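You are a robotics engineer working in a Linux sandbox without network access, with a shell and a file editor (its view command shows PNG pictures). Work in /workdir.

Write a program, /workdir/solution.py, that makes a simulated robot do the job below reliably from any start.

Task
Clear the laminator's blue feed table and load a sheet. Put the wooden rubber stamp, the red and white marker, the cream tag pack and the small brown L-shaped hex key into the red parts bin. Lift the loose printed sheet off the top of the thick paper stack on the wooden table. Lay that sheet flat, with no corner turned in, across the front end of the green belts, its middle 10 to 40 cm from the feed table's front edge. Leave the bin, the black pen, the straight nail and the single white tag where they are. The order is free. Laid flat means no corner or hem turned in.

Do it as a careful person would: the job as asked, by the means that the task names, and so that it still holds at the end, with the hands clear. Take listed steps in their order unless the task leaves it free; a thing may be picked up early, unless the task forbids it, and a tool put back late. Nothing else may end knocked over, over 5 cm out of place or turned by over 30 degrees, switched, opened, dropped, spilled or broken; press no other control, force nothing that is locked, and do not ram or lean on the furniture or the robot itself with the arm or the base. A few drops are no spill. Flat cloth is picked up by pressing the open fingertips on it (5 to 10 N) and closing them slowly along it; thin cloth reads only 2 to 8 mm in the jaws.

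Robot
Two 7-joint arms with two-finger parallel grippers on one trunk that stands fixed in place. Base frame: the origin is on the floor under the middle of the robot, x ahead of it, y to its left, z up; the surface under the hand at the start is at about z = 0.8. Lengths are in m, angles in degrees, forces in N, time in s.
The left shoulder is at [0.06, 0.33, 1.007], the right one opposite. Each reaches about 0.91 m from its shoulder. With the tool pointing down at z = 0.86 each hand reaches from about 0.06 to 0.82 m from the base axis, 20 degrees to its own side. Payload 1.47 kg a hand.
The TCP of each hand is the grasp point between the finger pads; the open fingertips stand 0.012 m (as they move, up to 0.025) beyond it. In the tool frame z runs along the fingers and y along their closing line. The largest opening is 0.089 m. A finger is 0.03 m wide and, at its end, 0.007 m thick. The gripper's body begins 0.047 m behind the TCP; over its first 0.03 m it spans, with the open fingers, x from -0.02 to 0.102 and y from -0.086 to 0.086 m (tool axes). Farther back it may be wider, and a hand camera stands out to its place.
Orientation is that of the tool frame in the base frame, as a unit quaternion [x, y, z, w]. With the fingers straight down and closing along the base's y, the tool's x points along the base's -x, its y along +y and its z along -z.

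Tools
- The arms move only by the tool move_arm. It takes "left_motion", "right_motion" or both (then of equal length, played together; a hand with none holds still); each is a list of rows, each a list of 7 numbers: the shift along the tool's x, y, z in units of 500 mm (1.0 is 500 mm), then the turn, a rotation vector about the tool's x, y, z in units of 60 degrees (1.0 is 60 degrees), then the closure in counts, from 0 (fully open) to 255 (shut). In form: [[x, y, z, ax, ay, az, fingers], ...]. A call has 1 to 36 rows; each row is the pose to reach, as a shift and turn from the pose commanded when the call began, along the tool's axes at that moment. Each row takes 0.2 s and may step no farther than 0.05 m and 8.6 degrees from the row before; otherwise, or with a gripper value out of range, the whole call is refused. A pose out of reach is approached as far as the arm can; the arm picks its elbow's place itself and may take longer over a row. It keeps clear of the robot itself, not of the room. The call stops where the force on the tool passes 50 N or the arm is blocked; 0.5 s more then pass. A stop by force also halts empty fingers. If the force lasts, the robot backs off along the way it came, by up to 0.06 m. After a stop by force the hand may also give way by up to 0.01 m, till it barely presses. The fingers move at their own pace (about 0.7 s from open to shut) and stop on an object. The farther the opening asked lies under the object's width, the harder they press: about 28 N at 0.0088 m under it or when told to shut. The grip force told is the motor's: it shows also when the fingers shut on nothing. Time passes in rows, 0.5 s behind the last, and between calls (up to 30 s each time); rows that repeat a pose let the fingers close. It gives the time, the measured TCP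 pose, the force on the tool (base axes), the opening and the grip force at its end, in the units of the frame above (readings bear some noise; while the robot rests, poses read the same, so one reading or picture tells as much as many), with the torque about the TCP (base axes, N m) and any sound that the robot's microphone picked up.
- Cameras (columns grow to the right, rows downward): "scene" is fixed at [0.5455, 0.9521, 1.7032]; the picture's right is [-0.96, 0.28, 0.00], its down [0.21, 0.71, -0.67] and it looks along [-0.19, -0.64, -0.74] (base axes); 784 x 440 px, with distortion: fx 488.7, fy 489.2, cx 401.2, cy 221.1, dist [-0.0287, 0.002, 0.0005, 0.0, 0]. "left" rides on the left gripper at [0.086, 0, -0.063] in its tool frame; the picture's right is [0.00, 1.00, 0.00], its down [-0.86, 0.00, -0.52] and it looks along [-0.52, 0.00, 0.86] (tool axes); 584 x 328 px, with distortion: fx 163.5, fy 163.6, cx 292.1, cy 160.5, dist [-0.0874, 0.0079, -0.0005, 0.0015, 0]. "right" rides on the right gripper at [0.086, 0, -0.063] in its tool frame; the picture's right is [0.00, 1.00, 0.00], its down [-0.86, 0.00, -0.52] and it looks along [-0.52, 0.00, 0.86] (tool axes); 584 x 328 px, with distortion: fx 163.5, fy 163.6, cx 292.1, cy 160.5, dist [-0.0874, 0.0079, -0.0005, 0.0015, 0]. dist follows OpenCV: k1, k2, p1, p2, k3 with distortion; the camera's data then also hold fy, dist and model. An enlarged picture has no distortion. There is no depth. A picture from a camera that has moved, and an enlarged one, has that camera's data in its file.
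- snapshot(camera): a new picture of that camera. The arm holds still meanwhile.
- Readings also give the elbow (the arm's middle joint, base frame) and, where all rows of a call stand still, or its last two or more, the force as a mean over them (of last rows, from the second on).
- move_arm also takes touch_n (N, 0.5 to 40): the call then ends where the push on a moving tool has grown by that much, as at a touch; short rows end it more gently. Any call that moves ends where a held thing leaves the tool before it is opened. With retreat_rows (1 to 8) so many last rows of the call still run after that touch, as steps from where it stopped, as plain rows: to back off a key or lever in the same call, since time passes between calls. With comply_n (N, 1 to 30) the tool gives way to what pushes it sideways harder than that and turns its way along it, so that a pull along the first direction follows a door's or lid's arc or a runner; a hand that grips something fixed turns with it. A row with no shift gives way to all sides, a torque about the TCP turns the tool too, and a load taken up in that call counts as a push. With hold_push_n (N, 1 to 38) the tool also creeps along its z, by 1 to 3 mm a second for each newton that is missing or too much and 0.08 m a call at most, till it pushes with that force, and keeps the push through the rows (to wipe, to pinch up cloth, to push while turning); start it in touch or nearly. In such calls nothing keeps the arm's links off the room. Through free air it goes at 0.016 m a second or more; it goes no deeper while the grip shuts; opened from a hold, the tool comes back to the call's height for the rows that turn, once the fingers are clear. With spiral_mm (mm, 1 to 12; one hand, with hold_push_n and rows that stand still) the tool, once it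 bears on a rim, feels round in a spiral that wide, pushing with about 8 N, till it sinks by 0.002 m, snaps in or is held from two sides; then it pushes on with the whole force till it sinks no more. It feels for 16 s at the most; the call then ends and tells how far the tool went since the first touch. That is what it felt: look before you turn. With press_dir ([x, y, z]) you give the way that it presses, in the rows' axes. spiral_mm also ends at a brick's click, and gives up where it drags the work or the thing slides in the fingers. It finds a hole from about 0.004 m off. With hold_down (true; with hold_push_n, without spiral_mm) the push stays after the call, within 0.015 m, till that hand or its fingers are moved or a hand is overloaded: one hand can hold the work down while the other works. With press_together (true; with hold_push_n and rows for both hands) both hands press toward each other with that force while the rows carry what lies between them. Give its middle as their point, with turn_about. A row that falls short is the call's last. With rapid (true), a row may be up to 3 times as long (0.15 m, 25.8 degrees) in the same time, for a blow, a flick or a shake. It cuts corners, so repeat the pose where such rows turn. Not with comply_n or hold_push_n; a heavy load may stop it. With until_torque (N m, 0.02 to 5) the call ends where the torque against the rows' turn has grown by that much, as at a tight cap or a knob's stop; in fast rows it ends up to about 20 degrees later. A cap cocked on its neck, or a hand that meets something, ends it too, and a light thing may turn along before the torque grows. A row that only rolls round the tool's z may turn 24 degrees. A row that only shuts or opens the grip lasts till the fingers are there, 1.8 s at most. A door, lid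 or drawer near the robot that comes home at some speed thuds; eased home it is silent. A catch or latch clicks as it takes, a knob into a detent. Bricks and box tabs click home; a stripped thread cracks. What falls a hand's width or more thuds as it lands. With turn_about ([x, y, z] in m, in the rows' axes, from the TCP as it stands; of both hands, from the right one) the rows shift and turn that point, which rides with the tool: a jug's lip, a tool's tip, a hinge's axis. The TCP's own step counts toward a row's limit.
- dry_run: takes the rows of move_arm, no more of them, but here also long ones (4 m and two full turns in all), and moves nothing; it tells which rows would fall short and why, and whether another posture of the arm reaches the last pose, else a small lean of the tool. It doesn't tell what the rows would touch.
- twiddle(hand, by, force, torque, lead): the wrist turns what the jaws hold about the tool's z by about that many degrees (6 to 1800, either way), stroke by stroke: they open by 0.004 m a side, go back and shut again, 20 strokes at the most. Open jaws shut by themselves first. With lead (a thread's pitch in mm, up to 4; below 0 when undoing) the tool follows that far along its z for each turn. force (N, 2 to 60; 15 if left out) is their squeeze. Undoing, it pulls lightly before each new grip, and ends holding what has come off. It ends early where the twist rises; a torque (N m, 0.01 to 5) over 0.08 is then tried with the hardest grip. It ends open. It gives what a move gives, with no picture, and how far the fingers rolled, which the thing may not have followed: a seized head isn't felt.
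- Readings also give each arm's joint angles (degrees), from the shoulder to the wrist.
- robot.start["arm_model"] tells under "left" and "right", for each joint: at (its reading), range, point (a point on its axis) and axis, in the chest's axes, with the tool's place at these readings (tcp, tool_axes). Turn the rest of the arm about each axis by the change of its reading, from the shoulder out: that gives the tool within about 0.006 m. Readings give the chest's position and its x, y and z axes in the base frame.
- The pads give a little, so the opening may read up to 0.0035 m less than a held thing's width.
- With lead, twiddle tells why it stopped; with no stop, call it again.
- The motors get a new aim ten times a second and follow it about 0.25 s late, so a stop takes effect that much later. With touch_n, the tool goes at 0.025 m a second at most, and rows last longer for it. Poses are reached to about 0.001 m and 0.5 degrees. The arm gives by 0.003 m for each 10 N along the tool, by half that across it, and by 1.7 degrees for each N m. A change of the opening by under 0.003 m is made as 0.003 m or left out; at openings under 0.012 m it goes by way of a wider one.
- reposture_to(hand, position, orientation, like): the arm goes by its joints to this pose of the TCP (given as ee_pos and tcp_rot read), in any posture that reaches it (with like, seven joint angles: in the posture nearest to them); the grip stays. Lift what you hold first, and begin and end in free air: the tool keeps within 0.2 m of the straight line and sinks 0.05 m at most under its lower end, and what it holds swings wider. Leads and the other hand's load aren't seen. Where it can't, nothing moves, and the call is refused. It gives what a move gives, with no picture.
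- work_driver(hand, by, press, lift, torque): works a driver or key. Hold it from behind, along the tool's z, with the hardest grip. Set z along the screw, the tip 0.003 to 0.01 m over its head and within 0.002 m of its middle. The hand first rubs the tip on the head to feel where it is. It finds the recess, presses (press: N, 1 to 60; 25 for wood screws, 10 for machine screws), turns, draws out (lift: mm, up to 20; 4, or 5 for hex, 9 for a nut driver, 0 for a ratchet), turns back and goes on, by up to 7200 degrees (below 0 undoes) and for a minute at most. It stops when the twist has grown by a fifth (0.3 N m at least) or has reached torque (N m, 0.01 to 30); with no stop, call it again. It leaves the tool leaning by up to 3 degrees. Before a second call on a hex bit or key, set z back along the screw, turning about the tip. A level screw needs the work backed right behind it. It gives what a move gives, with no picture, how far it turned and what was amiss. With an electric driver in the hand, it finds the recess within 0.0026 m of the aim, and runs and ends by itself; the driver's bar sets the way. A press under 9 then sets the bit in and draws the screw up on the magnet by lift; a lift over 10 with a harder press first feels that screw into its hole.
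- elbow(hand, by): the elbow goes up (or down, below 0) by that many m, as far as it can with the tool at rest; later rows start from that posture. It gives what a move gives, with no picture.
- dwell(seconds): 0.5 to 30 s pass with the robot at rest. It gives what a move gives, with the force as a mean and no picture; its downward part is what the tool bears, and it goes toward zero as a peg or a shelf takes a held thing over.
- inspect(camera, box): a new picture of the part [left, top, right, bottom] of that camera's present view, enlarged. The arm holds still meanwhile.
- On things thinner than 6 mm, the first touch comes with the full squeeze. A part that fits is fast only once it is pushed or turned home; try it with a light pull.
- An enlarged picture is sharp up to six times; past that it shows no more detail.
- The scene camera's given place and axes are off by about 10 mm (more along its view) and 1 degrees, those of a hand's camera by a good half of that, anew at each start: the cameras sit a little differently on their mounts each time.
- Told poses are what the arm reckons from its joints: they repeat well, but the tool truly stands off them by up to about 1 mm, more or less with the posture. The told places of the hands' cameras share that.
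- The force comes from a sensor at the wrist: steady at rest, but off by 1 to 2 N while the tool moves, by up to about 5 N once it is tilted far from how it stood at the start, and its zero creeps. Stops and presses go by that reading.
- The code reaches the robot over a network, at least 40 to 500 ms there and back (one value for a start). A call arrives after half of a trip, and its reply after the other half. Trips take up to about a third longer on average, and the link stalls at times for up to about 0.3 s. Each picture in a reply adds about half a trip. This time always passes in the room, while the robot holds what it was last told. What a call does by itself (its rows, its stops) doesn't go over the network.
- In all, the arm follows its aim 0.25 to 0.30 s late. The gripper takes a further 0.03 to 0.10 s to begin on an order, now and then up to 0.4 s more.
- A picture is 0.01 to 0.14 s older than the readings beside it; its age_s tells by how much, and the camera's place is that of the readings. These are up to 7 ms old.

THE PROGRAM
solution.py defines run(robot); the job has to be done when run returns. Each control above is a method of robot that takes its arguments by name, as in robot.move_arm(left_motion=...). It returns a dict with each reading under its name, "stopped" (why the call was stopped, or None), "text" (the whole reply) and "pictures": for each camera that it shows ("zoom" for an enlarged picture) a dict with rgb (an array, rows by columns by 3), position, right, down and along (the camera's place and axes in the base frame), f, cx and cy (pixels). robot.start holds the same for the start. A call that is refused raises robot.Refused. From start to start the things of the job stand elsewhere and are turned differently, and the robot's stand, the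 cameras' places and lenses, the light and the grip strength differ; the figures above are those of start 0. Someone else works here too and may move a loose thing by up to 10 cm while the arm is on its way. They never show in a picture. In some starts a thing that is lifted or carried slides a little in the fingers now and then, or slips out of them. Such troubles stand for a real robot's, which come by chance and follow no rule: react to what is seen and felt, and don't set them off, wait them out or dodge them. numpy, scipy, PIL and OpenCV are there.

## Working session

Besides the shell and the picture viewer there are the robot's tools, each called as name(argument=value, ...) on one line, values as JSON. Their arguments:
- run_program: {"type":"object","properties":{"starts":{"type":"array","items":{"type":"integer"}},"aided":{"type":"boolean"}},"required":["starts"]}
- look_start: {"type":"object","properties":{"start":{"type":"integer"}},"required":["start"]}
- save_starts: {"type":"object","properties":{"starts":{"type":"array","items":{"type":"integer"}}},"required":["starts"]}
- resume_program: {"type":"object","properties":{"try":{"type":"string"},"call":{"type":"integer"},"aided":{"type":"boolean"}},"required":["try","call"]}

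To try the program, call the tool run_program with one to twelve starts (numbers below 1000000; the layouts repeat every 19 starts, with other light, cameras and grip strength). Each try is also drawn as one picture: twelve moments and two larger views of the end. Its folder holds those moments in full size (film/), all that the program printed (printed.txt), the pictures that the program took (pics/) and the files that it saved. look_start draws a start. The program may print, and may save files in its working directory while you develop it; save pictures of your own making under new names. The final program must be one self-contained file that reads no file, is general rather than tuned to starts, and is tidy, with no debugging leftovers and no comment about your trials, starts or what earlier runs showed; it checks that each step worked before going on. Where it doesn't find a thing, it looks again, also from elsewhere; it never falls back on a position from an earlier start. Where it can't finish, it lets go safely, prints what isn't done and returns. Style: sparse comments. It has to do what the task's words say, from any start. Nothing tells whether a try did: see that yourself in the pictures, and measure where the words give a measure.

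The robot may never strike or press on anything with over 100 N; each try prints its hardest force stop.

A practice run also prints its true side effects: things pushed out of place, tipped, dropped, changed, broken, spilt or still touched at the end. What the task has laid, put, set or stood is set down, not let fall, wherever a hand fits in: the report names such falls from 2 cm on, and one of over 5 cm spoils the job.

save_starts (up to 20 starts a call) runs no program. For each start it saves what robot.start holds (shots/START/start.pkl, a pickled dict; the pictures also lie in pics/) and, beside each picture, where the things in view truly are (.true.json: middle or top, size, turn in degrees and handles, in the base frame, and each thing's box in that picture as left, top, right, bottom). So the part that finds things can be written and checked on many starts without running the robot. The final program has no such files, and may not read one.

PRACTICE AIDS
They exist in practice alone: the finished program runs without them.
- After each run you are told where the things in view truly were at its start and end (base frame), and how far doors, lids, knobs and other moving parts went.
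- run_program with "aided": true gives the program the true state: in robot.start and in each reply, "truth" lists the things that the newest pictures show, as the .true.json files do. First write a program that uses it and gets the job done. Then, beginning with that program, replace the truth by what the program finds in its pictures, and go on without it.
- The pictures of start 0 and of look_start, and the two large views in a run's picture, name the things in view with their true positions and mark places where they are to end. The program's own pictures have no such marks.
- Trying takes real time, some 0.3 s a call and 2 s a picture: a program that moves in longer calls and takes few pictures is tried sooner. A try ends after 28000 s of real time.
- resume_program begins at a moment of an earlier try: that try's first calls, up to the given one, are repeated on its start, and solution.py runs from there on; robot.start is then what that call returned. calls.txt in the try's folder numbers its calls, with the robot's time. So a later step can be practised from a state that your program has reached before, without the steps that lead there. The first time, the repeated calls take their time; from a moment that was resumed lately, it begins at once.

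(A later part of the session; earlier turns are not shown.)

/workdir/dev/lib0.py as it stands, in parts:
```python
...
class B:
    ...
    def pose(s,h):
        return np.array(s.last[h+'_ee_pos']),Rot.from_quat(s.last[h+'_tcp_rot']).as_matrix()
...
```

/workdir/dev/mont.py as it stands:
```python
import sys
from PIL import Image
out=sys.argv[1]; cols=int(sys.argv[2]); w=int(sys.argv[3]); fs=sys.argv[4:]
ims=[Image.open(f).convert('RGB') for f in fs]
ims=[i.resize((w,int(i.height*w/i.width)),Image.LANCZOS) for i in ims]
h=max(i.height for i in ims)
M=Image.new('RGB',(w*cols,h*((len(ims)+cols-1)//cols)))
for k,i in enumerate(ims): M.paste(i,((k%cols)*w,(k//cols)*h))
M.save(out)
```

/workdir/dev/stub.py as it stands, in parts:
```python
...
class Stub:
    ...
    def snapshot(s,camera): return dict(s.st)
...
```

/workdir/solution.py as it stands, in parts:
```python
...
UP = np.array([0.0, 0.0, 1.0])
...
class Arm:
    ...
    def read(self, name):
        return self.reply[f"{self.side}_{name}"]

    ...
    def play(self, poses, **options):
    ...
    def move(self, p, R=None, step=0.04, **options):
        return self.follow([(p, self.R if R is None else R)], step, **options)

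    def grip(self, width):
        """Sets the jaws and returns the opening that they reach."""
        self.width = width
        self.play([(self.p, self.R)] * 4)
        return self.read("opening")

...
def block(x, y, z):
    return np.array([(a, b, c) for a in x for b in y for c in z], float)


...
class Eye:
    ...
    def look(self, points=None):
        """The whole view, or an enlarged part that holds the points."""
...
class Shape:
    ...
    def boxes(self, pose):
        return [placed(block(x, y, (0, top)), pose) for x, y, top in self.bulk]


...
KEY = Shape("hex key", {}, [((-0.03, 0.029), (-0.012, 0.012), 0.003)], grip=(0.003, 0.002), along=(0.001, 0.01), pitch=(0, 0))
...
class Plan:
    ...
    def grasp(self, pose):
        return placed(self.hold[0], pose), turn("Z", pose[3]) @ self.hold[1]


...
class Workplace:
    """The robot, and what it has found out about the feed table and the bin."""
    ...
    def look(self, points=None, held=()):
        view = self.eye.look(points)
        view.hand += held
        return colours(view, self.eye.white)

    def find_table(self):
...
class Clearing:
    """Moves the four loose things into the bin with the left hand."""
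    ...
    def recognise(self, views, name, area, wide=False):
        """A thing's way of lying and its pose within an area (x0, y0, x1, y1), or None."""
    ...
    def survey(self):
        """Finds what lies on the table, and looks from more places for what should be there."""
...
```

```bash
cd /workdir; for i in 1 13; do echo == $i; cat runs/008_start$i/log.txt | grep -v "key quality" | cut -c1-190; done
```

```text
== 1
   stand -150 [39.1, -13.5, -18.5, 126.6, -4.6, 66.4, -127.0] [0.055, 0.3561, 1.304]
   stand -90 [34.5, -11.7, -16.7, 107.3, 16.1, 78.1, -74.5] [0.0599, 0.3481, 1.304]
   stand -10 [19.6, -5.1, -5.6, 121.8, -5.0, 28.5, 7.2] [0.0861, 0.326, 1.303]
   stand 0 [24.8, -31.9, 9.9, 104.0, -5.9, 90.8, 32.8] [-0.0439, 0.3679, 1.2831]
   stand 60 [10.9, -9.2, 18.3, 124.8, -7.8, 64.1, 92.5] [0.0588, 0.313, 1.3041]
   stand 90 [2.2, -9.5, 14.7, 102.8, -16.6, 92.2, 106.9] [0.0609, 0.3171, 1.3039]
table 0.19300000000000006 0.21429050517842 [10.532   1.8018  3.1366  2.0073 -0.5973  3.1392] [0.9605 1.     1.0658]
   stand 90 [1.4, -10.8, 13.4, 104.3, -16.7, 91.4, 104.8] [0.0549, 0.318, 1.304]
   stand -90 [45.0, -14.1, -27.0, 108.4, 12.6, 78.1, -73.4] [0.058, 0.365, 1.3029]
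survey {'stamp': array([ 0.5025,  0.3266,  0.801 , 99.6965]), 'tag pack': array([  0.3227,   0.2093,   0.801 , 169.2456]), 'marker': array([  0.4682,   0.0489,   0.801 , 161.131 ]), 'hex key
plan hex key [149.   0.   1.   5.  29. 116.   0.  -4.   1.] [10. 10. 38. 21.] 0.29
close hex key [-0.9338  1.1832  0.     -3.2367]
   stop left stopped in row 9 (left hand): the force on the tool changed by as much as was asked; the c [0.5847, 0.3114, 0.8264] [-0.2, -0.2, 0.3] 0.026
   down [ 0.0003 -0.0001 -0.0006] [-0.2, -0.2, 0.3]
   gripped [0. 0. 0.] 0.0 [0.4, 0.3, 2.9]
Trying again: the fingers missed the hex key.
   stand -10 [25.6, -6.5, -13.4, 123.1, -5.2, 28.2, 5.7] [0.0811, 0.333, 1.304]
   bin [0.7306 0.2101 0.801  0.3466] 0.7716643741403026
   stand -90 [40.0, -13.8, -23.1, 108.5, 14.3, 78.5, -75.2] [0.0559, 0.3611, 1.3031]
   stand 90 [-2.7, -11.5, 16.8, 104.9, -16.0, 90.7, 103.9] [0.051, 0.314, 1.304]
survey {'stamp': array([ 0.5023,  0.3257,  0.801 , 99.6965]), 'tag pack': array([  0.3216,   0.2094,   0.801 , -10.6791]), 'marker': array([  0.4682,   0.0487,   0.801 , 160.7034]), 'hex key
plan marker [152.   7.  -0.   5.  11. 118.   0.  -1.   1.] [38.  9. 22. 26.] 0.18
close marker [-0.0626 -1.3617  0.      0.    ]
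   down [0. 0. 0.] [-0.1, -0.3, 0.6]
   gripped [0. 0. 0.] 0.0169 [0.1, -0.4, 0.7]
   lifted 0.0169 [0.0, -0.3, -0.2] [18.0, -1.2, 17.5, 118.7, -1.9, 55.3, 17.2] [0.097, 0.3013, 1.3008]
   over bin 0.9784431137724551 [1.1, 41.9, 10.8, 57.8, -1.7, 75.6, -52.4] [0.2941, 0.316, 1.191]
   put [0. 0. 0.] 0.0169 [-0.1, -0.3, 1.0]
   stand -10 [-0.1, -6.4, 11.8, 123.0, 1.1, 28.2, 1.0] [0.0778, 0.3189, 1.3038]
   bin [0.7311 0.2101 0.801  0.3466] 0.8738229755178908
   stand -90 [13.3, -12.5, -0.1, 108.2, 19.8, 80.1, -79.5] [0.048, 0.3329, 1.3039]
   stand 90 [-34.4, -15.5, 43.1, 104.8, -9.2, 89.4, 97.5] [0.046, 0.277, 1.3002]
survey {'stamp': array([  0.5021,   0.3263,   0.801 , -80.3035]), 'tag pack': array([  0.3231,   0.2092,   0.801 , -10.6791]), 'hex key': array([  0.585 ,   0.3114,   0.801 , -56.3744])}
plan tag pack [  7.   8.  27.  -0. -47.  -0.  -7.   4.   8.] [49. 12. 22. 26.] 0.9
close tag pack [ -0.4752  -0.6039  -0.     179.9247]
   down [0. 0. 0.] [-0.2, -0.3, 0.1]
   gripped [0. 0. 0.] 0.0393 [-0.9, 0.6, 3.0]
   lifted 0.0393 [-0.2, -0.4, -0.9] [8.3, -40.1, 13.9, 149.5, 8.6, 62.1, 5.3] [-0.09, 0.3391, 1.264]
   over bin 0.5426997245179064 [9.1, 42.1, 13.0, 57.0, -18.2, 69.8, 22.0] [0.29, 0.281, 1.1901]
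   put [0. 0. 0.] 0.0393 [0.7, 0.1, -0.3]
   stand -10 [-5.6, -6.5, 17.2, 123.0, 1.6, 28.3, 0.9] [0.0779, 0.3159, 1.3041]
   bin [0.7306 0.2101 0.801  0.3466] 0.8123044838373306
   stand -90 [8.2, -12.2, 4.2, 108.0, 21.0, 80.7, -80.5] [0.0487, 0.328, 1.3041]
   stand 90 [-47.5, -20.2, 52.2, 105.3, -4.0, 88.3, 92.7] [0.0432, 0.25, 1.2932]
survey {'stamp': array([  0.5023,   0.3249,   0.801 , -80.3035]), 'hex key': array([  0.5854,   0.3114,   0.801 , -56.5651])}
plan stamp [-176.   10.    0.  -10.   -8. -184.    1.   -0.   18.] [50. 24. 26. 42.] 0.96
close stamp [-0.8503 -0.969   0.     -0.9241]
   down [0. 0. 0.] [0.1, 0.2, 0.2]
   gripped [0. 0. 0.] 0.0312 [0.2, 0.2, 0.0]
   lifted 0.0312 [0.4, 0.0, -0.8] [-55.7, -9.0, 57.6, 113.0, -1.7, 74.5, 105.8] [0.0857, 0.2902, 1.3011]
   over bin 0.8547008547008547 [-22.0, 46.1, 62.3, 64.1, -45.4, 81.3, 31.6] [0.2889, 0.372, 1.1931]
   put [0. 0. 0.] 0.0312 [0.1, -0.1, 0.2]
   stand -10 [-86.6, 25.9, 106.8, 120.0, -46.1, 38.8, 33.4] [0.117, 0.441, 1.277]
   bin [0.7316 0.2106 0.801  0.3466] 0.8615528531337698
   stand -90 [-70.5, 52.9, 120.6, 107.2, -32.3, 85.9, -37.4] [0.1749, 0.52, 1.205]
   stand 90 [-122.3, 13.4, 144.8, 103.9, -26.1, 95.1, 113.3] [0.072, 0.3679, 1.3021]
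survey {'hex key': array([  0.5855,   0.3121,   0.801 , -58.9439])}
plan hex key [-253.    0.    1.   31.   58. -128.   24.    3.    1.] [10.  6. 11. 27.] 0.87
close hex key [-0.5465  0.1025  0.     -0.1918]
   stop left stopped in row 7 (left hand): the force on the tool changed by as much as was asked; the c [0.5852, 0.3113, 0.8278] [0.1, -0.7, 1.4] 0.0252
   down [-0.0003  0.      0.0008] [0.1, -0.7, 1.4]
   gripped [0.     0.     0.0014] 0.0031 [0.2, -0.2, 0.7]
   lifted 0.0031 [0.2, -0.1, 0.1] [-135.3, -15.0, 132.6, 102.6, 11.7, 67.7, 114.4] [0.165, 0.2802, 1.2811]
   over bin 0.8937664618086041 [-146.6, -40.1, 145.8, 70.3, 2.2, 60.1, 59.9] [0.2619, 0.2322, 1.203]
   put [0. 0. 0.] 0.0031 [1.1, 0.4, -0.2]
   stand -10 [-135.0, 7.4, 148.0, 123.1, -10.7, 28.1, 9.7] [0.0838, 0.345, 1.303]
   bin [0.732  0.2111 0.801  0.3466] 0.8275538894095595
   stand -90 [-113.5, 18.5, 136.0, 108.6, 5.6, 77.0, -67.8] [0.0709, 0.397, 1.2971]
   stand 90 [-127.7, 12.3, 149.3, 103.7, -24.8, 94.7, 112.4] [0.0699, 0.3612, 1.3031]
survey {}
[]
== 13
   stand -150 [42.9, 5.5, -11.1, 106.8, 1.1, 67.9, -118.6] [0.125, 0.2827, 1.2941]
   stand -90 [40.9, 6.6, -12.7, 88.3, 19.5, 76.2, -64.9] [0.1309, 0.283, 1.292]
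   stand -10 [50.2, 12.1, -26.0, 102.1, -7.5, 33.3, 21.3] [0.1471, 0.2619, 1.2841]
   stand 0 [62.4, -8.4, -8.2, 83.8, -17.3, 92.0, 51.6] [0.071, 0.3258, 1.304]
   stand 60 [58.0, 13.1, -19.2, 99.4, -5.9, 69.9, 101.5] [0.1361, 0.2419, 1.281]
   stand 90 [53.4, 11.3, -25.3, 79.3, -12.8, 99.9, 117.0] [0.14, 0.26, 1.2851]
table 0.2400000000000001 0.06503558278301884 [-0.2875  5.2637  6.4722 -1.4118 -0.7455 -3.3452] [1.0251 1.     1.0454]
   stand 90 [52.8, 12.2, -25.5, 78.6, -12.6, 99.7, 116.2] [0.143, 0.258, 1.2829]
   stand -90 [51.9, 7.4, -25.5, 87.9, 21.7, 76.7, -66.7] [0.1299, 0.2769, 1.291]
survey {'stamp': array([  0.523 ,   0.2162,   0.801 , -31.393 ]), 'tag pack': array([   0.4926,    0.1255,    0.801 , -164.8861]), 'marker': array([  0.5539,  -0.0877,   0.801 , -27.8482]), 
plan hex key [169.   0.   2.  28. -17. 103.  25. -13.   0.] [37.  5. 23.  7.] 0.88
close hex key [ 2.0739 -1.6082  0.     -0.7442]
   stop left stopped in row 8 (left hand): the force on the tool changed by as much as was asked; the c [0.3601, 0.0751, 0.8261] [-0.3, 0.0, 0.4] 0.026
   down [ 0.0001  0.0003 -0.0009] [-0.3, 0.0, 0.4]
   stop left stopped in row 1 (left hand): the force on the tool passed its limit at 50 N (the readings [0.3605, 0.0746, 0.8285] [-0.3, 0.6, 3.1] 0.0
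   gripped [ 0.0005 -0.0002  0.0015] 0.0 [-0.3, 0.6, 3.1]
Trying again: the fingers missed the hex key.
   stand -10 [47.2, 12.6, -23.5, 101.3, -7.0, 33.6, 20.4] [0.151, 0.2629, 1.2819]
   bin [ 0.7795  0.06    0.801  -0.1389] 0.7034596375617792
   stand -90 [38.0, 6.9, -10.2, 88.1, 19.5, 76.1, -65.3] [0.1341, 0.2841, 1.292]
   stand 90 [33.2, 11.0, -2.1, 78.9, -16.9, 100.3, 119.5] [0.151, 0.273, 1.285]
survey {'stamp': array([  0.5231,   0.2162,   0.801 , 147.6965]), 'tag pack': array([   0.4923,    0.1253,    0.801 , -165.5089]), 'marker': array([  0.5541,  -0.0883,   0.801 , -27.4206]), 
plan marker [ 16.  26.   2.  25. -18. -78.  -1.  14.   4.] [34.  5. 19. 11.] 0.71
close marker [ 0.4071 -0.3723  0.      0.4276]
   down [0. 0. 0.] [0.1, -0.1, -0.1]
   gripped [0. 0. 0.] 0.0168 [0.1, -0.2, -0.1]
   lifted 0.0168 [0.1, 0.0, -0.6] [34.5, 16.4, 8.1, 103.6, -14.7, 36.4, 24.8] [0.1649, 0.249, 1.2729]
   over bin 0.762962962962963 [6.4, 53.9, 23.0, 47.5, -1.2, 55.7, -64.1] [0.3209, 0.2802, 1.141]
   put [0. 0. 0.] 0.0168 [-0.1, 0.2, -0.4]
   stand -10 [23.9, 11.6, 1.8, 101.4, -16.3, 33.9, 26.3] [0.1601, 0.2839, 1.2829]
   bin [0.7785 0.06   0.801  0.1038] 0.616652211621856
   stand -90 [15.9, 7.0, 14.1, 88.3, 16.0, 75.3, -63.1] [0.1389, 0.294, 1.2922]
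   stand 90 [14.6, 11.6, 19.7, 78.6, -20.5, 101.3, 122.2] [0.1591, 0.286, 1.284]
survey {'stamp': array([  0.5224,   0.2172,   0.801 , 149.5311]), 'tag pack': array([   0.4925,    0.1245,    0.801 , -164.8861]), 'hex key': array([  0.3595,   0.0742,   0.801 , 157.1215])}
plan tag pack [159.  27. -23.   3.  17. 132.  -0.   1.  20.] [23.  6. 20.  8.] 1.48
close tag pack [ 0.7603 -1.1159 -0.     -0.6228]
   down [0. 0. 0.] [0.1, -0.2, -0.2]
   gripped [0. 0. 0.] 0.0379 [-0.1, -0.6, -0.1]
   lifted 0.0379 [0.1, 0.0, -1.3] [12.4, -8.3, 17.2, 130.6, -25.3, 40.6, 61.4] [0.064, 0.313, 1.3041]
   stop left stopped in row 8 (left hand): the held thing left the tool; the commanded pose is now the  [0.6952, 0.0857, 0.9917] [-0.1, 0.1, -0.1] 0.0
Trying again: the tag pack slipped out.
   stand -10 [15.5, 11.8, 11.2, 100.8, -20.1, 35.2, 29.0] [0.1641, 0.2909, 1.2831]
   bin [0.779  0.06   0.801  0.1038] 0.6320224719101124
   stand -90 [7.1, 7.5, 23.9, 87.9, 14.5, 75.3, -61.8] [0.1431, 0.298, 1.2909]
   stand 90 [7.0, 12.5, 29.2, 78.1, -22.7, 102.4, 124.0] [0.1641, 0.2909, 1.2831]
survey {'stamp': array([  0.5219,   0.2183,   0.801 , -29.5448]), 'tag pack': array([0.6354, 0.1292, 0.801 , 0.4556]), 'hex key': array([  0.3592,   0.075 ,   0.801 , 157.4722])}
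plan stamp [ 78.  22.   0. -11.  -3. -78.  -1.  -0.   6.] [48.  9. 35. 12.] 0.39
close stamp [ 0.4108 -0.1947  0.      2.7724]
   down [0. 0. 0.] [0.0, 0.2, 0.0]
   gripped [0. 0. 0.] 0.0308 [0.1, 0.1, 0.0]
   lifted 0.0308 [0.0, 0.2, -0.6] [-0.5, -7.5, 22.2, 119.5, -20.2, 61.3, 78.6] [0.0698, 0.31, 1.3041]
   over bin 0.8425925925925926 [10.8, 48.8, 28.3, 47.0, -32.1, 68.6, 33.4] [0.302, 0.258, 1.165]
   put [0. 0. 0.] 0.0308 [0.1, 0.2, -0.4]
   stand -10 [-7.5, 14.3, 36.8, 100.2, -29.8, 37.3, 35.0] [0.176, 0.3139, 1.2811]
   bin [0.7785 0.0597 0.801  0.3466] 0.5775935981709059
   stand -90 [-21.4, 11.0, 56.8, 88.5, 7.3, 73.9, -57.3] [0.1541, 0.3201, 1.289]
   stand 90 [-90.1, -36.6, 91.1, 78.6, 16.7, 100.5, 94.0] [0.1132, 0.1539, 1.241]
survey {'tag pack': array([   0.6362,    0.1287,    0.801 , -180.    ]), 'hex key': array([  0.3589,   0.0746,   0.801 , 156.9637])}
plan hex key [-168.    0.    2.   34.  -43.  116.   27.  -12.   18.] [37.  4. 13.  9.] 2.99
close hex key [ 2.1711 -1.86    0.     -0.6883]
   stop left stopped in row 7 (left hand): the force on the tool changed by as much as was asked; the c [0.3597, 0.0739, 0.8264] [0.1, 0.0, -0.2] 0.026
   down [ 0.0001  0.0005 -0.0006] [0.1, 0.0, -0.2]
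   gripped [0. 0. 0.] 0.0 [0.0, 0.1, 3.0]
Trying again: the fingers missed the hex key.
   stand -10 [-19.3, 18.2, 51.3, 99.0, -37.4, 40.1, 39.1] [0.1889, 0.3321, 1.2751]
   bin [0.779  0.0599 0.801  0.1038] 0.6248520710059171
   stand -90 [-36.9, 27.5, 85.5, 87.8, -13.7, 75.3, -44.0] [0.2031, 0.3708, 1.2651]
   stand 90 [-100.5, -18.8, 119.1, 79.0, -2.6, 98.3, 108.4] [0.1271, 0.222, 1.2758]
survey {'tag pack': array([   0.636 ,    0.1288,    0.801 , -180.    ]), 'hex key': array([  0.3585,   0.0725,   0.801 , 156.6945])}
plan tag pack [-216.   33.  -25.    6.  -17.  132.   -2.    1.   19.] [11.  5. 16.  7.] 2.03
close tag pack [-0.633  -1.3526  0.      0.    ]
   down [0. 0. 0.] [0.2, 0.0, -0.2]
   gripped [0. 0. 0.] 0.0379 [0.5, -0.2, 0.1]
   stop left stopped in row 6 (left hand): the held thing left the tool; the commanded pose is now the  [0.654, 0.126, 0.9717] [0.0, 0.0, -0.2] 0.0
   lifted 0.0 [0.0, 0.0, -0.2] [-117.4, -16.8, 135.8, 113.9, -1.2, 22.8, 23.7] [0.1482, 0.24, 1.2769]
Trying again: the tag pack slipped out.
   stand -10 [-115.2, -15.4, 136.8, 101.2, 2.4, 33.6, 14.5] [0.1409, 0.241, 1.2788]
   bin [0.78   0.0599 0.801  0.1038] 0.7803091944670464
   stand -90 [-117.9, -8.7, 142.8, 87.2, 23.9, 77.9, -68.1] [0.1281, 0.2691, 1.29]
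   stand 90 [-118.8, -13.6, 143.8, 78.1, -10.0, 99.6, 114.2] [0.1401, 0.2479, 1.282]
survey {'tag pack': array([ 0.6364,  0.1272,  0.801 , -0.1672]), 'hex key': array([  0.3585,   0.0727,   0.801 , 157.5742])}
plan hex key [236.   0.   2. -21.  36. 180.  12.   0.  26.] [37.  1. 19.  9.] 2.92
close hex key [ 1.8172 -2.2686  0.     -1.7219]
   stop left stopped in row 8 (left hand): the force on the tool changed by as much as was asked; the c [0.3579, 0.0722, 0.8269] [-0.2, 0.0, 0.3] 0.0256
   down [-0.0005  0.0009 -0.0001] [-0.2, 0.0, 0.3]
   gripped [0.     0.     0.0005] 0.0032 [0.0, 0.4, -0.4]
   lifted 0.0032 [-0.1, 0.3, -0.4] [-94.0, 19.0, 138.9, 130.1, -13.3, 65.2, 27.7] [0.09, 0.39, 1.297]
   over bin 0.9477234401349073 [-144.0, -56.6, 136.4, 41.7, 33.6, 78.5, 8.4] [0.296, 0.203, 1.1359]
   put [0. 0. 0.] 0.0032 [0.0, 0.2, 0.0]
   stand -10 [-101.5, -21.6, 120.0, 100.5, 16.8, 34.8, 4.8] [0.1309, 0.209, 1.27]
   bin [0.78   0.0599 0.801  0.1038] 0.8241042345276873
   stand -90 [-110.7, -10.5, 134.0, 86.4, 26.3, 79.0, -69.2] [0.127, 0.26, 1.2882]
   stand 90 [-113.6, -15.2, 136.9, 77.8, -8.0, 99.4, 112.7] [0.1381, 0.2399, 1.28]
survey {'tag pack': array([   0.6372,    0.1268,    0.801 , -181.0784])}
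plan tag pack [199.  35. -27.   4. -25. 127.   1.   4.  21.] [11.  4. 21.  9.] 2.13
close tag pack [-2.419  -1.1828  0.      0.4556]
   down [0. 0. 0.] [0.1, 0.1, 0.1]
   gripped [0. 0. 0.] 0.0379 [0.3, -0.1, 0.0]
   lifted 0.0379 [0.3, 0.3, -1.3] [-126.5, -14.1, 145.6, 113.6, -10.7, 22.7, 30.1] [0.151, 0.2569, 1.281]
   over bin 0.46938775510204084 [-153.1, -58.3, 153.8, 40.4, 51.6, 62.8, -51.0] [0.315, 0.2269, 1.121]
   stop left stopped in row 3 (left hand): the force on the tool changed by as much as was asked; the c [0.7984, 0.018, 0.9189] [0.4, 0.2, -0.3] 0.0379
   put [ 0.0008 -0.0022  0.0558] 0.0379 [0.4, 0.2, -0.3]
   stand -10 [-90.4, -36.3, 100.5, 98.7, 42.5, 42.2, -10.1] [0.1131, 0.149, 1.237]
   bin [0.78   0.0604 0.801  0.1038] 0.8029315960912052
plan tag pack [-73.   1.   0.   4. -17. 132.  -2.   2.  19.] [50.  4. 18.  9.] 1.6
   short [0.7999 0.0276 0.9836] [0.7892, 0.0295, 1.0692] [-156.0, -62.0, 143.1, 19.1, 51.3, 75.4, -32.3]
   over bin 0.8048780487804879 [-156.0, -62.0, 143.1, 19.1, 51.3, 75.4, -32.3] [0.3269, 0.246, 1.1081]
   stand -10 [-90.4, -36.7, 99.9, 98.8, 44.2, 42.5, -11.5] [0.113, 0.1479, 1.2371]
   bin [0.779  0.0594 0.801  0.1038] 0.702002355712603
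plan tag pack [ 12.   0.  -1.   5. -16. 132.  -2.   2.  19.] [50.  4. 18. 10.] 1.56
   short [0.7993 0.0279 0.9835] [0.7896, 0.0327, 1.0693] [-155.9, -60.8, 144.9, 21.3, 50.1, 74.9, -33.3]
   over bin 0.6737588652482269 [-155.9, -60.8, 144.9, 21.3, 50.1, 74.9, -33.3] [0.325, 0.244, 1.112]
   stand -10 [-92.5, -30.2, 106.1, 99.8, 33.8, 38.5, -5.8] [0.1168, 0.172, 1.2529]
   bin [ 0.78    0.0599  0.801  -0.1389] 0.7410788381742739
plan tag pack [-100.    1.    1.    4.  -16.  132.   -2.    2.   19.] [50.  4. 18. 10.] 1.6
   stop left stopped in row 2 (left hand): the force on the tool changed by as much as was asked; the c [0.6569, 0.1259, 0.8491] [0.1, 0.0, -1.2] 0.0379
Trying again: there is no way down into the bin for the tag pack.
   stand -10 [-92.8, -30.7, 106.1, 99.4, 33.7, 39.0, -5.2] [0.118, 0.1711, 1.2519]
   bin [0.7795 0.0601 0.801  0.1038] 0.7767627747644876
   stand -90 [-99.7, -12.7, 120.5, 86.8, 29.8, 79.8, -71.3] [0.1199, 0.248, 1.2871]
   stand 90 [-107.2, -16.0, 128.7, 78.7, -6.1, 98.7, 111.6] [0.1319, 0.2349, 1.2801]
survey {'tag pack': array([   0.6401,    0.1269,    0.801 , -181.8683])}
plan tag pack [155.  20.  24.  -2.  -3. 177.  -5.   2.  20.] [16.  2. 19.  7.] 2.26
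close tag pack [-0.834  -1.9734 -0.      0.6228]
   down [0. 0. 0.] [0.2, 0.0, -0.1]
   gripped [0. 0. 0.] 0.0392 [0.0, 0.1, -0.2]
   stop left stopped in row 6 (left hand): the held thing left the tool; the commanded pose is now the  [0.6118, 0.1253, 0.9687] [0.1, -0.2, -0.1] 0.0
   lifted 0.0 [0.1, -0.2, -0.1] [-118.9, -13.5, 138.5, 110.3, 2.9, 40.9, 18.7] [0.142, 0.2529, 1.283]
Trying again: the tag pack slipped out.
   stand -10 [-117.8, -14.8, 139.8, 101.2, 1.0, 33.4, 15.3] [0.1431, 0.2451, 1.2798]
   bin [0.7795 0.0601 0.801  0.1038] 0.7865296803652968
   stand -90 [-119.8, -8.4, 144.9, 87.4, 23.6, 77.7, -67.6] [0.129, 0.2711, 1.291]
   stand 90 [-116.6, -13.6, 141.4, 78.7, -9.7, 99.1, 114.0] [0.1379, 0.2471, 1.2819]
survey {'tag pack': array([   0.6395,    0.1254,    0.801 , -181.2456])}
plan tag pack [213.  21.  28.   4.  -5. 176.  -6.   4.  20.] [24.  4. 17.  7.] 2.29
close tag pack [-0.0484 -1.7312 -0.      0.    ]
   down [0. 0. 0.] [0.2, 0.1, 0.0]
   gripped [0. 0. 0.] 0.0392 [0.1, 0.1, 0.7]
   lifted 0.0392 [0.3, 0.1, -1.3] [-123.3, -9.6, 144.3, 111.7, -3.1, 40.4, 23.4] [0.136, 0.2709, 1.289]
   over bin 0.9161028416779432 [-145.3, -53.7, 146.0, 42.4, 28.2, 73.5, 9.4] [0.292, 0.2048, 1.1449]
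   stop left stopped in row 3 (left hand): the force on the tool changed by as much as was asked; the c [0.7559, 0.0593, 0.9225] [0.1, -0.2, -0.1] 0.0392
   put [ 0.0005 -0.0004  0.0522] 0.0392 [0.1, -0.2, -0.1]
   stand -10 [-106.3, -18.0, 126.3, 101.4, 9.8, 33.8, 9.1] [0.134, 0.2259, 1.276]
   bin [0.78   0.0601 0.801  0.1038] 0.7673667205169629
plan tag pack [ 242.    4.    1.    2.   -5. -183.   -6.    3.   19.] [50.  3. 20.  7.] 2.09
   short [0.7539 0.0585 0.9923] [0.7424, 0.0599, 1.0695] [-151.2, -57.9, 143.9, 20.1, 30.3, 87.7, 13.4]
   over bin 0.7940199335548173 [-151.2, -57.9, 143.9, 20.1, 30.3, 87.7, 13.4] [0.312, 0.2272, 1.127]
   stand -10 [-100.1, -21.7, 118.3, 101.0, 17.6, 34.5, 4.2] [0.128, 0.2091, 1.2699]
   bin [0.78   0.0596 0.801  0.1038] 0.7927125506072874
plan tag pack [194.  -1.   0.   2.  -5. 177.  -6.   4.  19.] [50.  3. 20.  8.] 2.09
   short [0.7537 0.0588 0.9924] [0.7428, 0.0606, 1.0709] [-151.2, -58.5, 140.9, 19.0, 33.2, 88.3, 13.3]
   over bin 0.6916666666666667 [-151.2, -58.5, 140.9, 19.0, 33.2, 88.3, 13.3] [0.3141, 0.2291, 1.1251]
   stand -10 [-96.8, -24.8, 113.4, 100.6, 24.1, 35.9, 0.2] [0.1249, 0.1949, 1.264]
   bin [0.7795 0.0596 0.801  0.1038] 0.74375
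plan tag pack [ 46.  -1.  -0.   2.  -5. 177.  -6.   3.  20.] [50.  3. 19.  8.] 2.08
   stop left stopped in row 7 (left hand): the held thing left the tool; the commanded pose is now the  [0.6073, 0.1269, 0.8968] [0.3, 0.0, 0.0] 0.0
   stop left stopped in row 2 (left hand): the force on the tool changed by as much as was asked; the c [0.6065, 0.1259, 0.8645] [-0.2, 0.2, 1.2] 0.0
Trying again: there is no way down into the bin for the tag pack.
   stand -10 [-96.2, -25.3, 112.6, 100.6, 24.8, 35.7, -0.3] [0.1237, 0.1932, 1.2631]
   bin [0.7795 0.0601 0.801  0.1038] 0.7860438292964245
   stand -90 [-105.3, -11.1, 127.8, 86.9, 27.4, 79.1, -69.7] [0.1231, 0.2559, 1.2878]
   stand 90 [-109.3, -15.2, 131.8, 78.9, -7.3, 98.6, 112.3] [0.133, 0.2389, 1.281]
survey {'tag pack': array([   0.6378,    0.1272,    0.801 , -182.4911])}
['the tag pack is not in the bin']
```

```bash
cd /workdir; for i in 5 12 14; do echo == $i; grep -A5 "close hex" runs/008_start$i/log.txt | grep -E "stop|down|gripped" | sed 's/stopped in row/row/; s/(left hand): the force on the tool//; s/changed by as much as was asked; the c//' | cut -c1-130 | head -9; done; echo; grep -vE "stand|key q|survey" runs/008_start4/log.txt | head -24 | cut -c1-170; ls runs/008_start13/pics | grep left.png | tr '\n' ' '; ls runs/008_start4/pics | grep png | head -24| tr '\n' ' '
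```

```text
== 5
   stop left row 9   [0.4204, 0.2816, 0.8266] [0.1, -0.2, 0.4] 0.0261
   down [ 0.0001  0.0001 -0.0004] [0.1, -0.2, 0.4]
   gripped [0.     0.     0.0002] 0.0 [0.6, -0.3, 3.1]
   stop left row 7   [0.4197, 0.2812, 0.8264] [0.7, -0.1, 0.3] 0.0261
   down [-0.0005  0.0001 -0.0006] [0.7, -0.1, 0.3]
   gripped [0. 0. 0.] 0.0 [0.0, -0.5, 3.4]
   stop left row 7   [0.4155, 0.2822, 0.8266] [0.2, -0.2, 0.7] 0.0257
   down [ 0.0008  0.0002 -0.0004] [0.2, -0.2, 0.7]
   gripped [0.     0.     0.0002] 0.0 [0.5, -1.2, 3.2]
== 12
   stop left row 8   [0.3802, -0.0674, 0.8266] [0.1, 0.2, 0.3] 0.026
   down [ 0.      0.0006 -0.0004] [0.1, 0.2, 0.3]
   gripped [0.     0.     0.0002] 0.0 [0.2, 0.8, 4.0]
   stop left row 8   [0.3799, -0.0687, 0.8265] [0.5, 0.4, 0.2] 0.026
   down [ 0.0001 -0.0001 -0.0005] [0.5, 0.4, 0.2]
   gripped [0.     0.     0.0001] 0.0 [0.8, -0.2, 2.3]
   stop left row 7   [0.3806, -0.0733, 0.8266] [0.3, 0.3, -0.3] 0.026
   down [-0.0002  0.0003 -0.0004] [0.3, 0.3, -0.3]
   gripped [0.     0.     0.0002] 0.0 [0.8, 0.2, 2.3]
== 14
   stop left row 5   [0.4302, 0.3678, 0.827] [-0.6, 0.7, 0.5] 0.0173
   down [0.0003 0.0014 0.    ] [-0.6, 0.7, 0.5]
   gripped [0.     0.     0.0006] 0.0 [-0.8, 0.8, 2.8]
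   stop left row 7   [0.4305, 0.3659, 0.8269] [-0.7, 0.6, 0.2] 0.0173
   down [ 0.0003 -0.0003 -0.0001] [-0.7, 0.6, 0.2]
   gripped [0.     0.     0.0005] 0.0 [-2.6, -0.3, 4.6]
   stop left row 7   [0.4305, 0.3667, 0.8267] [-0.5, 0.7, 0.5] 0.0167
   down [-0.      0.0003 -0.0003] [-0.5, 0.7, 0.5]
   stop left row 2  passed its limit at 50 N (the readings [0.4306, 0.3669, 0.8288] [-1.6, 0.3, 5.2] 0.0

table 0.19100000000000006 0.1651631465514033 [ -0.7519   2.3561  10.8284 -10.8352  -8.3586   3.8968] [1.082  1.     0.9477]
plan hex key [-249.    0.    1.   14.   28.   90.   -0.  -12.    0.] [32. 10. 42. 30.] 0.14
close hex key [ 3.5689 -0.0682  0.     -1.2891]
   stop left stopped in row 8 (left hand): the force on the tool changed by as much as was asked; the c [0.4097, 0.0672, 0.8264] [0.0, 0.1, 0.5] 0.0255
   down [ 0.0001 -0.0002 -0.0006] [0.0, 0.1, 0.5]
   gripped [0. 0. 0.] 0.0033 [0.1, 0.1, 0.2]
   lifted 0.0033 [0.0, -0.2, 0.1] [22.7, -6.9, 13.9, 123.3, 1.4, 63.1, 116.8] [0.0701, 0.312, 1.3039]
   stop left stopped in row 24 (left hand): the held thing left the tool; the commanded pose is now the [0.7354, 0.1863, 0.9861] [-0.4, 0.3, -0.1] 0.0
Trying again: the hex key slipped out.
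   bin [ 0.6864  0.1852  0.801  -0.    ] 0.9441747572815534
plan marker [-117.    7.   -3.   -1.    9.   63.    1.   -1.    0.] [38.  9. 25. 39.] 0.19
close marker [ 1.6551 -1.989   0.     -0.3998]
   down [0. 0. 0.] [-0.2, 0.5, 0.4]
   gripped [0. 0. 0.] 0.0166 [-0.1, 0.4, 0.5]
   lifted 0.0166 [-0.2, 0.2, 0.2] [26.1, -2.7, 21.1, 119.4, -5.9, 59.3, 59.2] [0.0832, 0.2971, 1.302]
   over bin 0.9392523364485982 [1.7, 37.2, 12.6, 64.1, 0.3, 80.5, -105.9] [0.277, 0.3121, 1.2101]
   put [0. 0. 0.] 0.0166 [0.2, -0.2, 2.9]
   bin [ 0.6864  0.1867  0.801  -0.2428] 0.9819277108433735
plan tag pack [ 11.  15. -28.   0. -58.  -4.   8.   1.  10.] [18.  6. 21. 74.] 1.17
close tag pack [-0.5313 -2.4153 -0.      0.    ]
   down [0. 0. 0.] [-0.3, 0.1, 0.7]
   gripped [0. 0. 0.] 0.0381 [-1.3, 0.5, 1.8]
   lifted 0.0381 [-0.1, 0.1, -0.6] [20.9, -14.9, -8.2, 134.1, 1.9, 46.2, -15.2] [0.0392, 0.3458, 1.303]
   over bin 0.823240589198036 [25.3, 26.2, -7.9, 79.8, 0.9, 67.0, 14.0] [0.222, 0.2609, 1.2471]
000_left.png 005_left.png 009_left.png 011_left.png 014_left.png 016_left.png 020_left.png 060_left.png 110_left.png 174_left.png 199_left.png 206_left.png 210_left.png 253_left.png 260_left.png 264_left.png 000_left.png 000_right.png 000_scene.png 005_left.png 009_left.png 011_left.png 014_left.png 016_left.png 020_left.png 022_zoom.png 025_zoom.png 026_zoom.png 029_zoom.png 045_zoom.png 047_zoom.png 048_zoom.png 051_zoom.png 053_zoom.png 054_zoom.png 057_zoom.png 059_zoom.png 062_zoom.png 072_left.png 082_zoom.png 
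```

```bash
cd /workdir; cat > dev/e5.py <<'EOF'
def run(robot):
    import sys; sys.stdout = open("log.txt", "w", 1); np.set_printoptions(precision=4, suppress=True, linewidth=200)
    place = Workplace(robot); place.find_table(); c=Clearing(place); c.survey(); arm=place.left
    plan=c.plan('hex key',0); pose=c.lying['hex key'][1]
    def truth():
        r=robot.snapshot(camera='left'); t=[t for t in r['truth'] if t['name']=='hex key']
        return t and (np.array(t[0]['centre'])-arm.p,t[0]['tilt'],t[0].get('foot_top_z'))
    for k,(mode,val,gape) in enumerate([('depth',0.0,0.016),('depth',0.001,0.016),('depth',0.002,0.016),('push',3,0.016),('push',7,0.016),('push',4,0.026)]):
        p,R=plan.grasp(pose); arm.width=gape
        if k==0: arm.move([*p[:2],0.985],R)
        arm.move(p+0.07*UP,R)
        view=place.look(np.vstack([box+pad for box in KEY.boxes(pose) for pad in block((-0.02,0.02),(-0.02,0.02),(0,))]))
        f=c.recognise([view],'hex key',np.r_[pose[:2]-0.06,pose[:2]+0.06])
        if f: pose=f[1]
        p,R=plan.grasp(pose); arm.move(p+0.004*UP,R,step=0.02)
        if k==0:
            for dz in np.arange(0.002,-0.005,-0.0007):
                arm.move(p+dz*UP); arm.play([(arm.p,arm.R)]*3); fz=arm.read('wrist_force')[2]
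                print('PROFILE %.4f'%arm.p[2],arm.read('ee_pos')[2],fz,arm.read('opening'))
                if fz>7: break
            arm.move(p+0.004*UP)
        arm.move(p-0.005*UP,step=0.001,touch_n=3); z0=arm.p[2]
        if mode=='depth':
            arm.move([*p[:2],z0-val],R); f0=arm.read('wrist_force')[2]; arm.grip(0)
        else:
            arm.play([(arm.p,arm.R)]*4,hold_push_n=val); f0=arm.read('wrist_force')[2]; print('  T',arm.reply['text'][:200].replace('\n',' '))
            arm.width=0; arm.play([(arm.p,arm.R)]*6,hold_push_n=val)
        z1=arm.read('ee_pos')[2]; f1=arm.read('wrist_force')[2]; o=arm.read('opening')
        arm.move(p+0.03*UP,R,step=0.01)
        print('RES',mode,val,gape,'touch %.4f'%z0,'f0',f0,'z1',z1,'f1',f1,'open',o,arm.read('opening'),truth())
        place.look(arm.p+block((-0.02,0.02),(-0.02,0.02),(-0.03,-0.02)))
        arm.move([*p[:2],z0+0.001],R,step=0.01); arm.grip(0.02); arm.move(p+0.03*UP)
EOF
cat src/[a-y]_*.py dev/e5.py > solution.py
```

```text
(no output)
```

run_program(starts=[5,12,1], aided=true)

```text
start 5: the program ran to its end; ended at 168 s after 113 calls; force stops 0; side effects: none; picture: runs/009_start5/film.png
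truly, at the start (base frame, m): rubber stamp middle [0.502, 0.271, 0.84], turned -150.0 degrees; parts bin middle [0.73, 0.16, 0.864], turned 0.0 degrees; hex key middle [0.423, 0.274, 0.803], turned -165.0 degrees; outsize tag pack middle [0.367, 0.372, 0.819], turned 165.0 degrees; marker pen middle [0.381, 0.019, 0.809], turned -6.0 degrees; printed sheet middle [0.395, 0.761, 1.048], its own corners [[0.2, 0.955, 1.048], [0.291, 0.507, 1.048], [0.59, 0.568, 1.048], [0.499, 1.016, 1.048]], 100% lying open; feed belts top [0.44, 0.165, 0.802], turned -90.0 degrees; printed sheet bundle middle [0.394, 0.791, 1.032], turned -79.0 degrees; printed sheet bundle middle [0.395, 0.791, 1.009], turned -78.0 degrees; printed sheet bundle middle [0.396, 0.791, 0.987], turned -79.0 degrees; printed sheet bundle middle [0.395, 0.792, 0.964], turned -79.0 degrees; guide clamp screw middle [0.5, 0.538, 0.859], turned to 0.0 degrees (shut 0.0, open 180.0); printed sheet bundle middle [0.395, 0.791, 0.941], turned -79.0 degrees; front belt roller middle [0.254, 0.166, 0.774], turned to 0.0 degrees (shut 0.0, open 360.0); blank tag middle [0.486, 0.461, 0.8], its own corners [[0.434, 0.471, 0.8], [0.443, 0.43, 0.8], [0.539, 0.451, 0.8], [0.53, 0.492, 0.8]], 100% lying open
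truly, at the end (base frame, m): rubber stamp middle [0.502, 0.271, 0.84], turned -150.0 degrees; parts bin middle [0.73, 0.16, 0.864], turned 0.0 degrees; hex key middle [0.421, 0.271, 0.803], turned -162.0 degrees; outsize tag pack middle [0.367, 0.372, 0.819], turned 165.0 degrees; marker pen middle [0.381, 0.019, 0.809], turned -6.0 degrees; printed sheet middle [0.395, 0.761, 1.048], its own corners [[0.2, 0.955, 1.048], [0.291, 0.507, 1.048], [0.59, 0.568, 1.048], [0.499, 1.016, 1.048]], 100% lying open; feed belts top [0.44, 0.165, 0.802], turned -90.0 degrees; blank tag middle [0.486, 0.461, 0.8], its own corners [[0.434, 0.471, 0.8], [0.443, 0.43, 0.8], [0.539, 0.451, 0.8], [0.53, 0.492, 0.8]], 100% lying open; pen cap middle [0.551, 0.443, 0.805], turned -89.0 degrees; front belt roller middle [0.254, 0.166, 0.774], turned to 0.0 degrees (shut 0.0, open 360.0); side guide middle [0.575, 0.447, 0.823], slid to 0.0 (shut 0.0, open 0.03); pen middle [0.599, 0.443, 0.804], turned -89.0 degrees; guide clamp screw middle [0.5, 0.538, 0.859], turned to 0.0 degrees (shut 0.0, open 180.0); nail middle [0.592, 0.481, 0.801], turned -32.0 degrees
truly, parts that move: guide clamp screw turns from 0 (shut) to 180 (open) degrees: 0 at the start, 0 to 0 on the way, 0 at the end; front belt roller turns from 0 (shut) to 360 (open) degrees: 0 at the start, 0 to 0 on the way, 0 at the end; side guide slides from 0 (shut) to 30 (open) mm: 0 at the start, 0 to 0 on the way, 0 at the end

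start 12: the program ran to its end; ended at 151 s after 115 calls; force stops 1, the hardest at 50 N; side effects: hex key was let fall 3 cm into its place; picture: runs/009_start12/film.png
truly, at the start (base frame, m): rubber stamp middle [0.608, 0.113, 0.84], turned 77.0 degrees; parts bin middle [0.73, 0.11, 0.864], turned 0.0 degrees; hex key middle [0.385, -0.059, 0.803], turned -31.0 degrees; outsize tag pack middle [0.428, 0.187, 0.819], turned -124.0 degrees; marker pen middle [0.531, -0.029, 0.809], turned 7.0 degrees; printed sheet middle [0.395, 0.711, 1.048], its own corners [[0.2, 0.905, 1.048], [0.291, 0.457, 1.048], [0.59, 0.518, 1.048], [0.499, 0.966, 1.048]], 100% lying open; feed belts top [0.44, 0.115, 0.802], turned -90.0 degrees
truly, at the end (base frame, m): rubber stamp middle [0.608, 0.113, 0.84], turned 77.0 degrees; parts bin middle [0.73, 0.11, 0.864], turned 0.0 degrees; hex key middle [0.353, -0.06, 0.803], turned -133.0 degrees; outsize tag pack middle [0.428, 0.187, 0.819], turned -124.0 degrees; marker pen middle [0.531, -0.029, 0.809], turned 7.0 degrees; printed sheet middle [0.395, 0.711, 1.048], its own corners [[0.2, 0.905, 1.048], [0.291, 0.457, 1.048], [0.59, 0.518, 1.048], [0.499, 0.966, 1.048]], 100% lying open; feed belts top [0.44, 0.115, 0.802], turned -90.0 degrees; front belt roller middle [0.254, 0.116, 0.774], turned to 0.0 degrees (shut 0.0, open 360.0)
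truly, parts that move: front belt roller turns from 0 (shut) to 360 (open) degrees: 0 at the start, 0 to 0 on the way, 0 at the end; side guide slides from 0 (shut) to 30 (open) mm: 0 at the start, 0 to 0 on the way, 0 at the end; guide clamp screw turns from 0 (shut) to 180 (open) degrees: 0 at the start, 0 to 0 on the way, 0 at the end

start 1: the program ran to its end; ended at 164 s after 115 calls; force stops 0; side effects: none; picture: runs/009_start1/film.png
truly, at the start (base frame, m): rubber stamp middle [0.5, 0.326, 0.84], turned -81.0 degrees; parts bin middle [0.73, 0.21, 0.864], turned 0.0 degrees; hex key middle [0.587, 0.32, 0.803], turned -29.0 degrees; outsize tag pack middle [0.322, 0.209, 0.819], turned -11.0 degrees; marker pen middle [0.468, 0.05, 0.809], turned 161.0 degrees; printed sheet middle [0.395, 0.811, 1.048], its own corners [[0.2, 1.005, 1.048], [0.291, 0.557, 1.048], [0.59, 0.618, 1.048], [0.499, 1.066, 1.048]], 100% lying open; feed belts top [0.44, 0.215, 0.802], turned -90.0 degrees
truly, at the end (base frame, m): rubber stamp middle [0.5, 0.326, 0.84], turned -81.0 degrees; parts bin middle [0.73, 0.21, 0.864], turned 0.0 degrees; hex key middle [0.585, 0.323, 0.803], turned -19.0 degrees; outsize tag pack middle [0.322, 0.209, 0.819], turned -11.0 degrees; marker pen middle [0.468, 0.05, 0.809], turned 161.0 degrees; printed sheet middle [0.395, 0.811, 1.048], its own corners [[0.2, 1.005, 1.048], [0.291, 0.557, 1.048], [0.59, 0.618, 1.048], [0.499, 1.066, 1.048]], 100% lying open; feed belts top [0.44, 0.215, 0.802], turned -90.0 degrees; side guide middle [0.576, 0.497, 0.823], slid to 0.0 (shut 0.0, open 0.03); pen middle [0.599, 0.493, 0.804], turned -89.0 degrees; pen cap middle [0.551, 0.493, 0.805], turned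 -89.0 degrees; nail middle [0.592, 0.53, 0.801], turned -32.0 degrees; blank tag middle [0.487, 0.511, 0.8], its own corners [[0.434, 0.521, 0.8], [0.443, 0.48, 0.8], [0.539, 0.501, 0.8], [0.53, 0.542, 0.8]], 100% lying open; guide clamp screw middle [0.5, 0.588, 0.859], turned to 0.0 degrees (shut 0.0, open 180.0); front belt roller middle [0.254, 0.216, 0.774], turned to 0.0 degrees (shut 0.0, open 360.0); conveyor belts middle [1.005, 0.213, 0.794], slid to 0.0001 (shut 0.0, open 500.0)
truly, parts that move: front belt roller turns from 0 (shut) to 360 (open) degrees: 0 at the start, 0 to 0 on the way, 0 at the end; side guide slides from 0 (shut) to 30 (open) mm: 0 at the start, 0 to 0 on the way, 0 at the end; guide clamp screw turns from 0 (shut) to 180 (open) degrees: 0 at the start, 0 to 0 on the way, 0 at the end; conveyor belts slides from 0 (shut) to 500000 (open) mm: 0 at the start, 0 to 0.1 on the way, 0.1 at the end
```

```bash
cd /workdir; for i in 5 12 1; do echo == $i; grep -E "PROFILE|RES|limit" runs/009_start$i/log.txt | cut -c1-200; done; grep "  T" runs/009_start5/log.txt | head -1
```

```text
== 5
PROFILE 0.8290 0.8293 -0.1 0.0156
PROFILE 0.8283 0.8283 0.3 0.0156
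PROFILE 0.8276 0.8283 0.1 0.0156
PROFILE 0.8269 0.8274 0.5 0.0156
PROFILE 0.8262 0.8265 1.5 0.0156
PROFILE 0.8255 0.8265 3.3 0.0156
PROFILE 0.8248 0.8265 3.0 0.0156
PROFILE 0.8241 0.8265 5.8 0.0156
PROFILE 0.8265 0.8265 8.1 0.0156
RES depth 0.0 0.016 touch 0.8267 f0 -0.1 z1 0.8266 f1 0.3 open 0.0031 0.0031 (array([ 0.003 , -0.0085, -0.023 ]), 0, [0.832, 0.835])
RES depth 0.001 0.016 touch 0.8265 f0 2.2 z1 0.8262 f1 2.2 open 0.0031 0.0031 (array([ 0.0035, -0.0087, -0.023 ]), 0, [0.833, 0.836])
RES depth 0.002 0.016 touch 0.8268 f0 5.5 z1 0.826 f1 4.3 open 0.0031 0.0031 (array([ 0.0047, -0.0079, -0.023 ]), 0, [0.832, 0.836])
RES push 3 0.016 touch 0.8266 f0 2.9 z1 0.8261 f1 4.6 open 0.0031 0.0031 (array([ 0.0029, -0.0079, -0.025 ]), 0, [0.831, 0.834])
RES push 7 0.016 touch 0.8267 f0 5.1 z1 0.826 f1 6.9 open 0.0031 0.0031 (array([ 0.003 , -0.0082, -0.023 ]), 0, [0.828, 0.832])
RES push 4 0.026 touch 0.8265 f0 4.8 z1 0.8262 f1 4.7 open 0.0031 0.0031 (array([ 0.0024, -0.0081, -0.024 ]), 0, [0.831, 0.835])
== 12
PROFILE 0.8290 0.8289 -0.1 0.016
PROFILE 0.8283 0.8289 -0.1 0.016
PROFILE 0.8276 0.8279 -0.1 0.016
PROFILE 0.8269 0.8267 0.0 0.016
PROFILE 0.8262 0.8264 1.7 0.0155
PROFILE 0.8255 0.8264 1.9 0.0155
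PROFILE 0.8248 0.8263 3.7 0.0155
PROFILE 0.8241 0.8263 3.7 0.0155
PROFILE 0.8234 0.8263 6.7 0.016
PROFILE 0.8263 0.8263 7.7 0.0155
RES depth 0.0 0.016 touch 0.8265 f0 -0.1 z1 0.8266 f1 0.2 open 0.0032 0.0032 (array([ 0.0028,  0.0089, -0.023 ]), 2, [0.831, 0.837])
RES depth 0.001 0.016 touch 0.8266 f0 2.9 z1 0.8261 f1 2.0 open 0.0032 0.0032 (array([ 0.0049,  0.0087, -0.025 ]), 5, [0.827, 0.836])
   stop left stopped in row 4 (left hand): the force on the tool passed its limit at 50 N (the readings [0.38, -0.0679, 0.8291] [0.2, 0.5, 1.3] 0.0
RES depth 0.002 0.016 touch 0.8266 f0 3.2 z1 0.8261 f1 4.3 open 0.0032 0.0032 (array([ 0.0045,  0.0093, -0.024 ]), 2, [0.831, 0.836])
RES push 3 0.016 touch 0.8266 f0 3.1 z1 0.8261 f1 3.2 open 0.0032 0.0032 (array([ 0.0029,  0.0107, -0.025 ]), 2, [0.829, 0.835])
RES push 7 0.016 touch 0.8266 f0 8.1 z1 0.8261 f1 6.1 open 0.0032 0.0032 (array([ 0.0011,  0.0112, -0.024 ]), 2, [0.826, 0.831])
RES push 4 0.026 touch 0.8263 f0 4.1 z1 0.8265 f1 3.2 open 0.0032 0.0 (array([-0.0173,  0.0085, -0.0516]), 178, [0.8, 0.805])
== 1
PROFILE 0.8290 0.8289 0.0 0.0156
PROFILE 0.8283 0.8288 0.0 0.0156
PROFILE 0.8276 0.8279 0.1 0.0156
PROFILE 0.8269 0.8269 0.1 0.0156
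PROFILE 0.8262 0.8269 0.1 0.0156
PROFILE 0.8255 0.8267 2.6 0.0156
PROFILE 0.8248 0.8264 4.2 0.0156
PROFILE 0.8241 0.8264 4.1 0.0156
PROFILE 0.8264 0.8264 6.1 0.0156
PROFILE 0.8264 0.8264 12.7 0.0161
RES depth 0.0 0.016 touch 0.8265 f0 0.4 z1 0.8265 f1 0.2 open 0.0031 0.0031 (array([ 0.0028,  0.008 , -0.024 ]), 0, [0.832, 0.835])
RES depth 0.001 0.016 touch 0.8266 f0 2.2 z1 0.826 f1 1.4 open 0.0031 0.0031 (array([ 0.0022,  0.0089, -0.023 ]), 0, [0.832, 0.835])
RES depth 0.002 0.016 touch 0.8265 f0 4.3 z1 0.826 f1 3.2 open 0.0031 0.0031 (array([ 0.0018,  0.0088, -0.023 ]), 0, [0.832, 0.836])
RES push 3 0.016 touch 0.8266 f0 2.7 z1 0.8262 f1 3.1 open 0.0031 0.0031 (array([ 0.0021,  0.0096, -0.024 ]), 0, [0.831, 0.835])
RES push 7 0.016 touch 0.8265 f0 7.7 z1 0.826 f1 8.0 open 0.0031 0.0031 (array([ 0.0012,  0.009 , -0.0226]), 0, [0.828, 0.832])
RES push 4 0.026 touch 0.8265 f0 4.3 z1 0.8263 f1 4.0 open 0.0031 0.0031 (array([ 0.0006,  0.0089, -0.024 ]), 0, [0.831, 0.835])
  T time_s: 125.5 left_ee_pos: [0.4195, 0.28, 0.8266] left_tcp_rot: [0.99, -0.141, 0.0, 0.0] left_wrist_force: [-0.7, 0.0, 2.9] left_mean force: [-0.98, 0.02, 3.27] left_moment: [0.07, 0.11, 0.0] left_ope
```

```bash
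cd /workdir; for i in 5 12; do ls runs/009_start$i/pics/*zoom.png | tail -12 | awk 'NR%2==0'; done > /tmp/l.txt; python3 dev/mont.py m.png 4 440 $(cat /tmp/l.txt)
```

```text
(no output)
```

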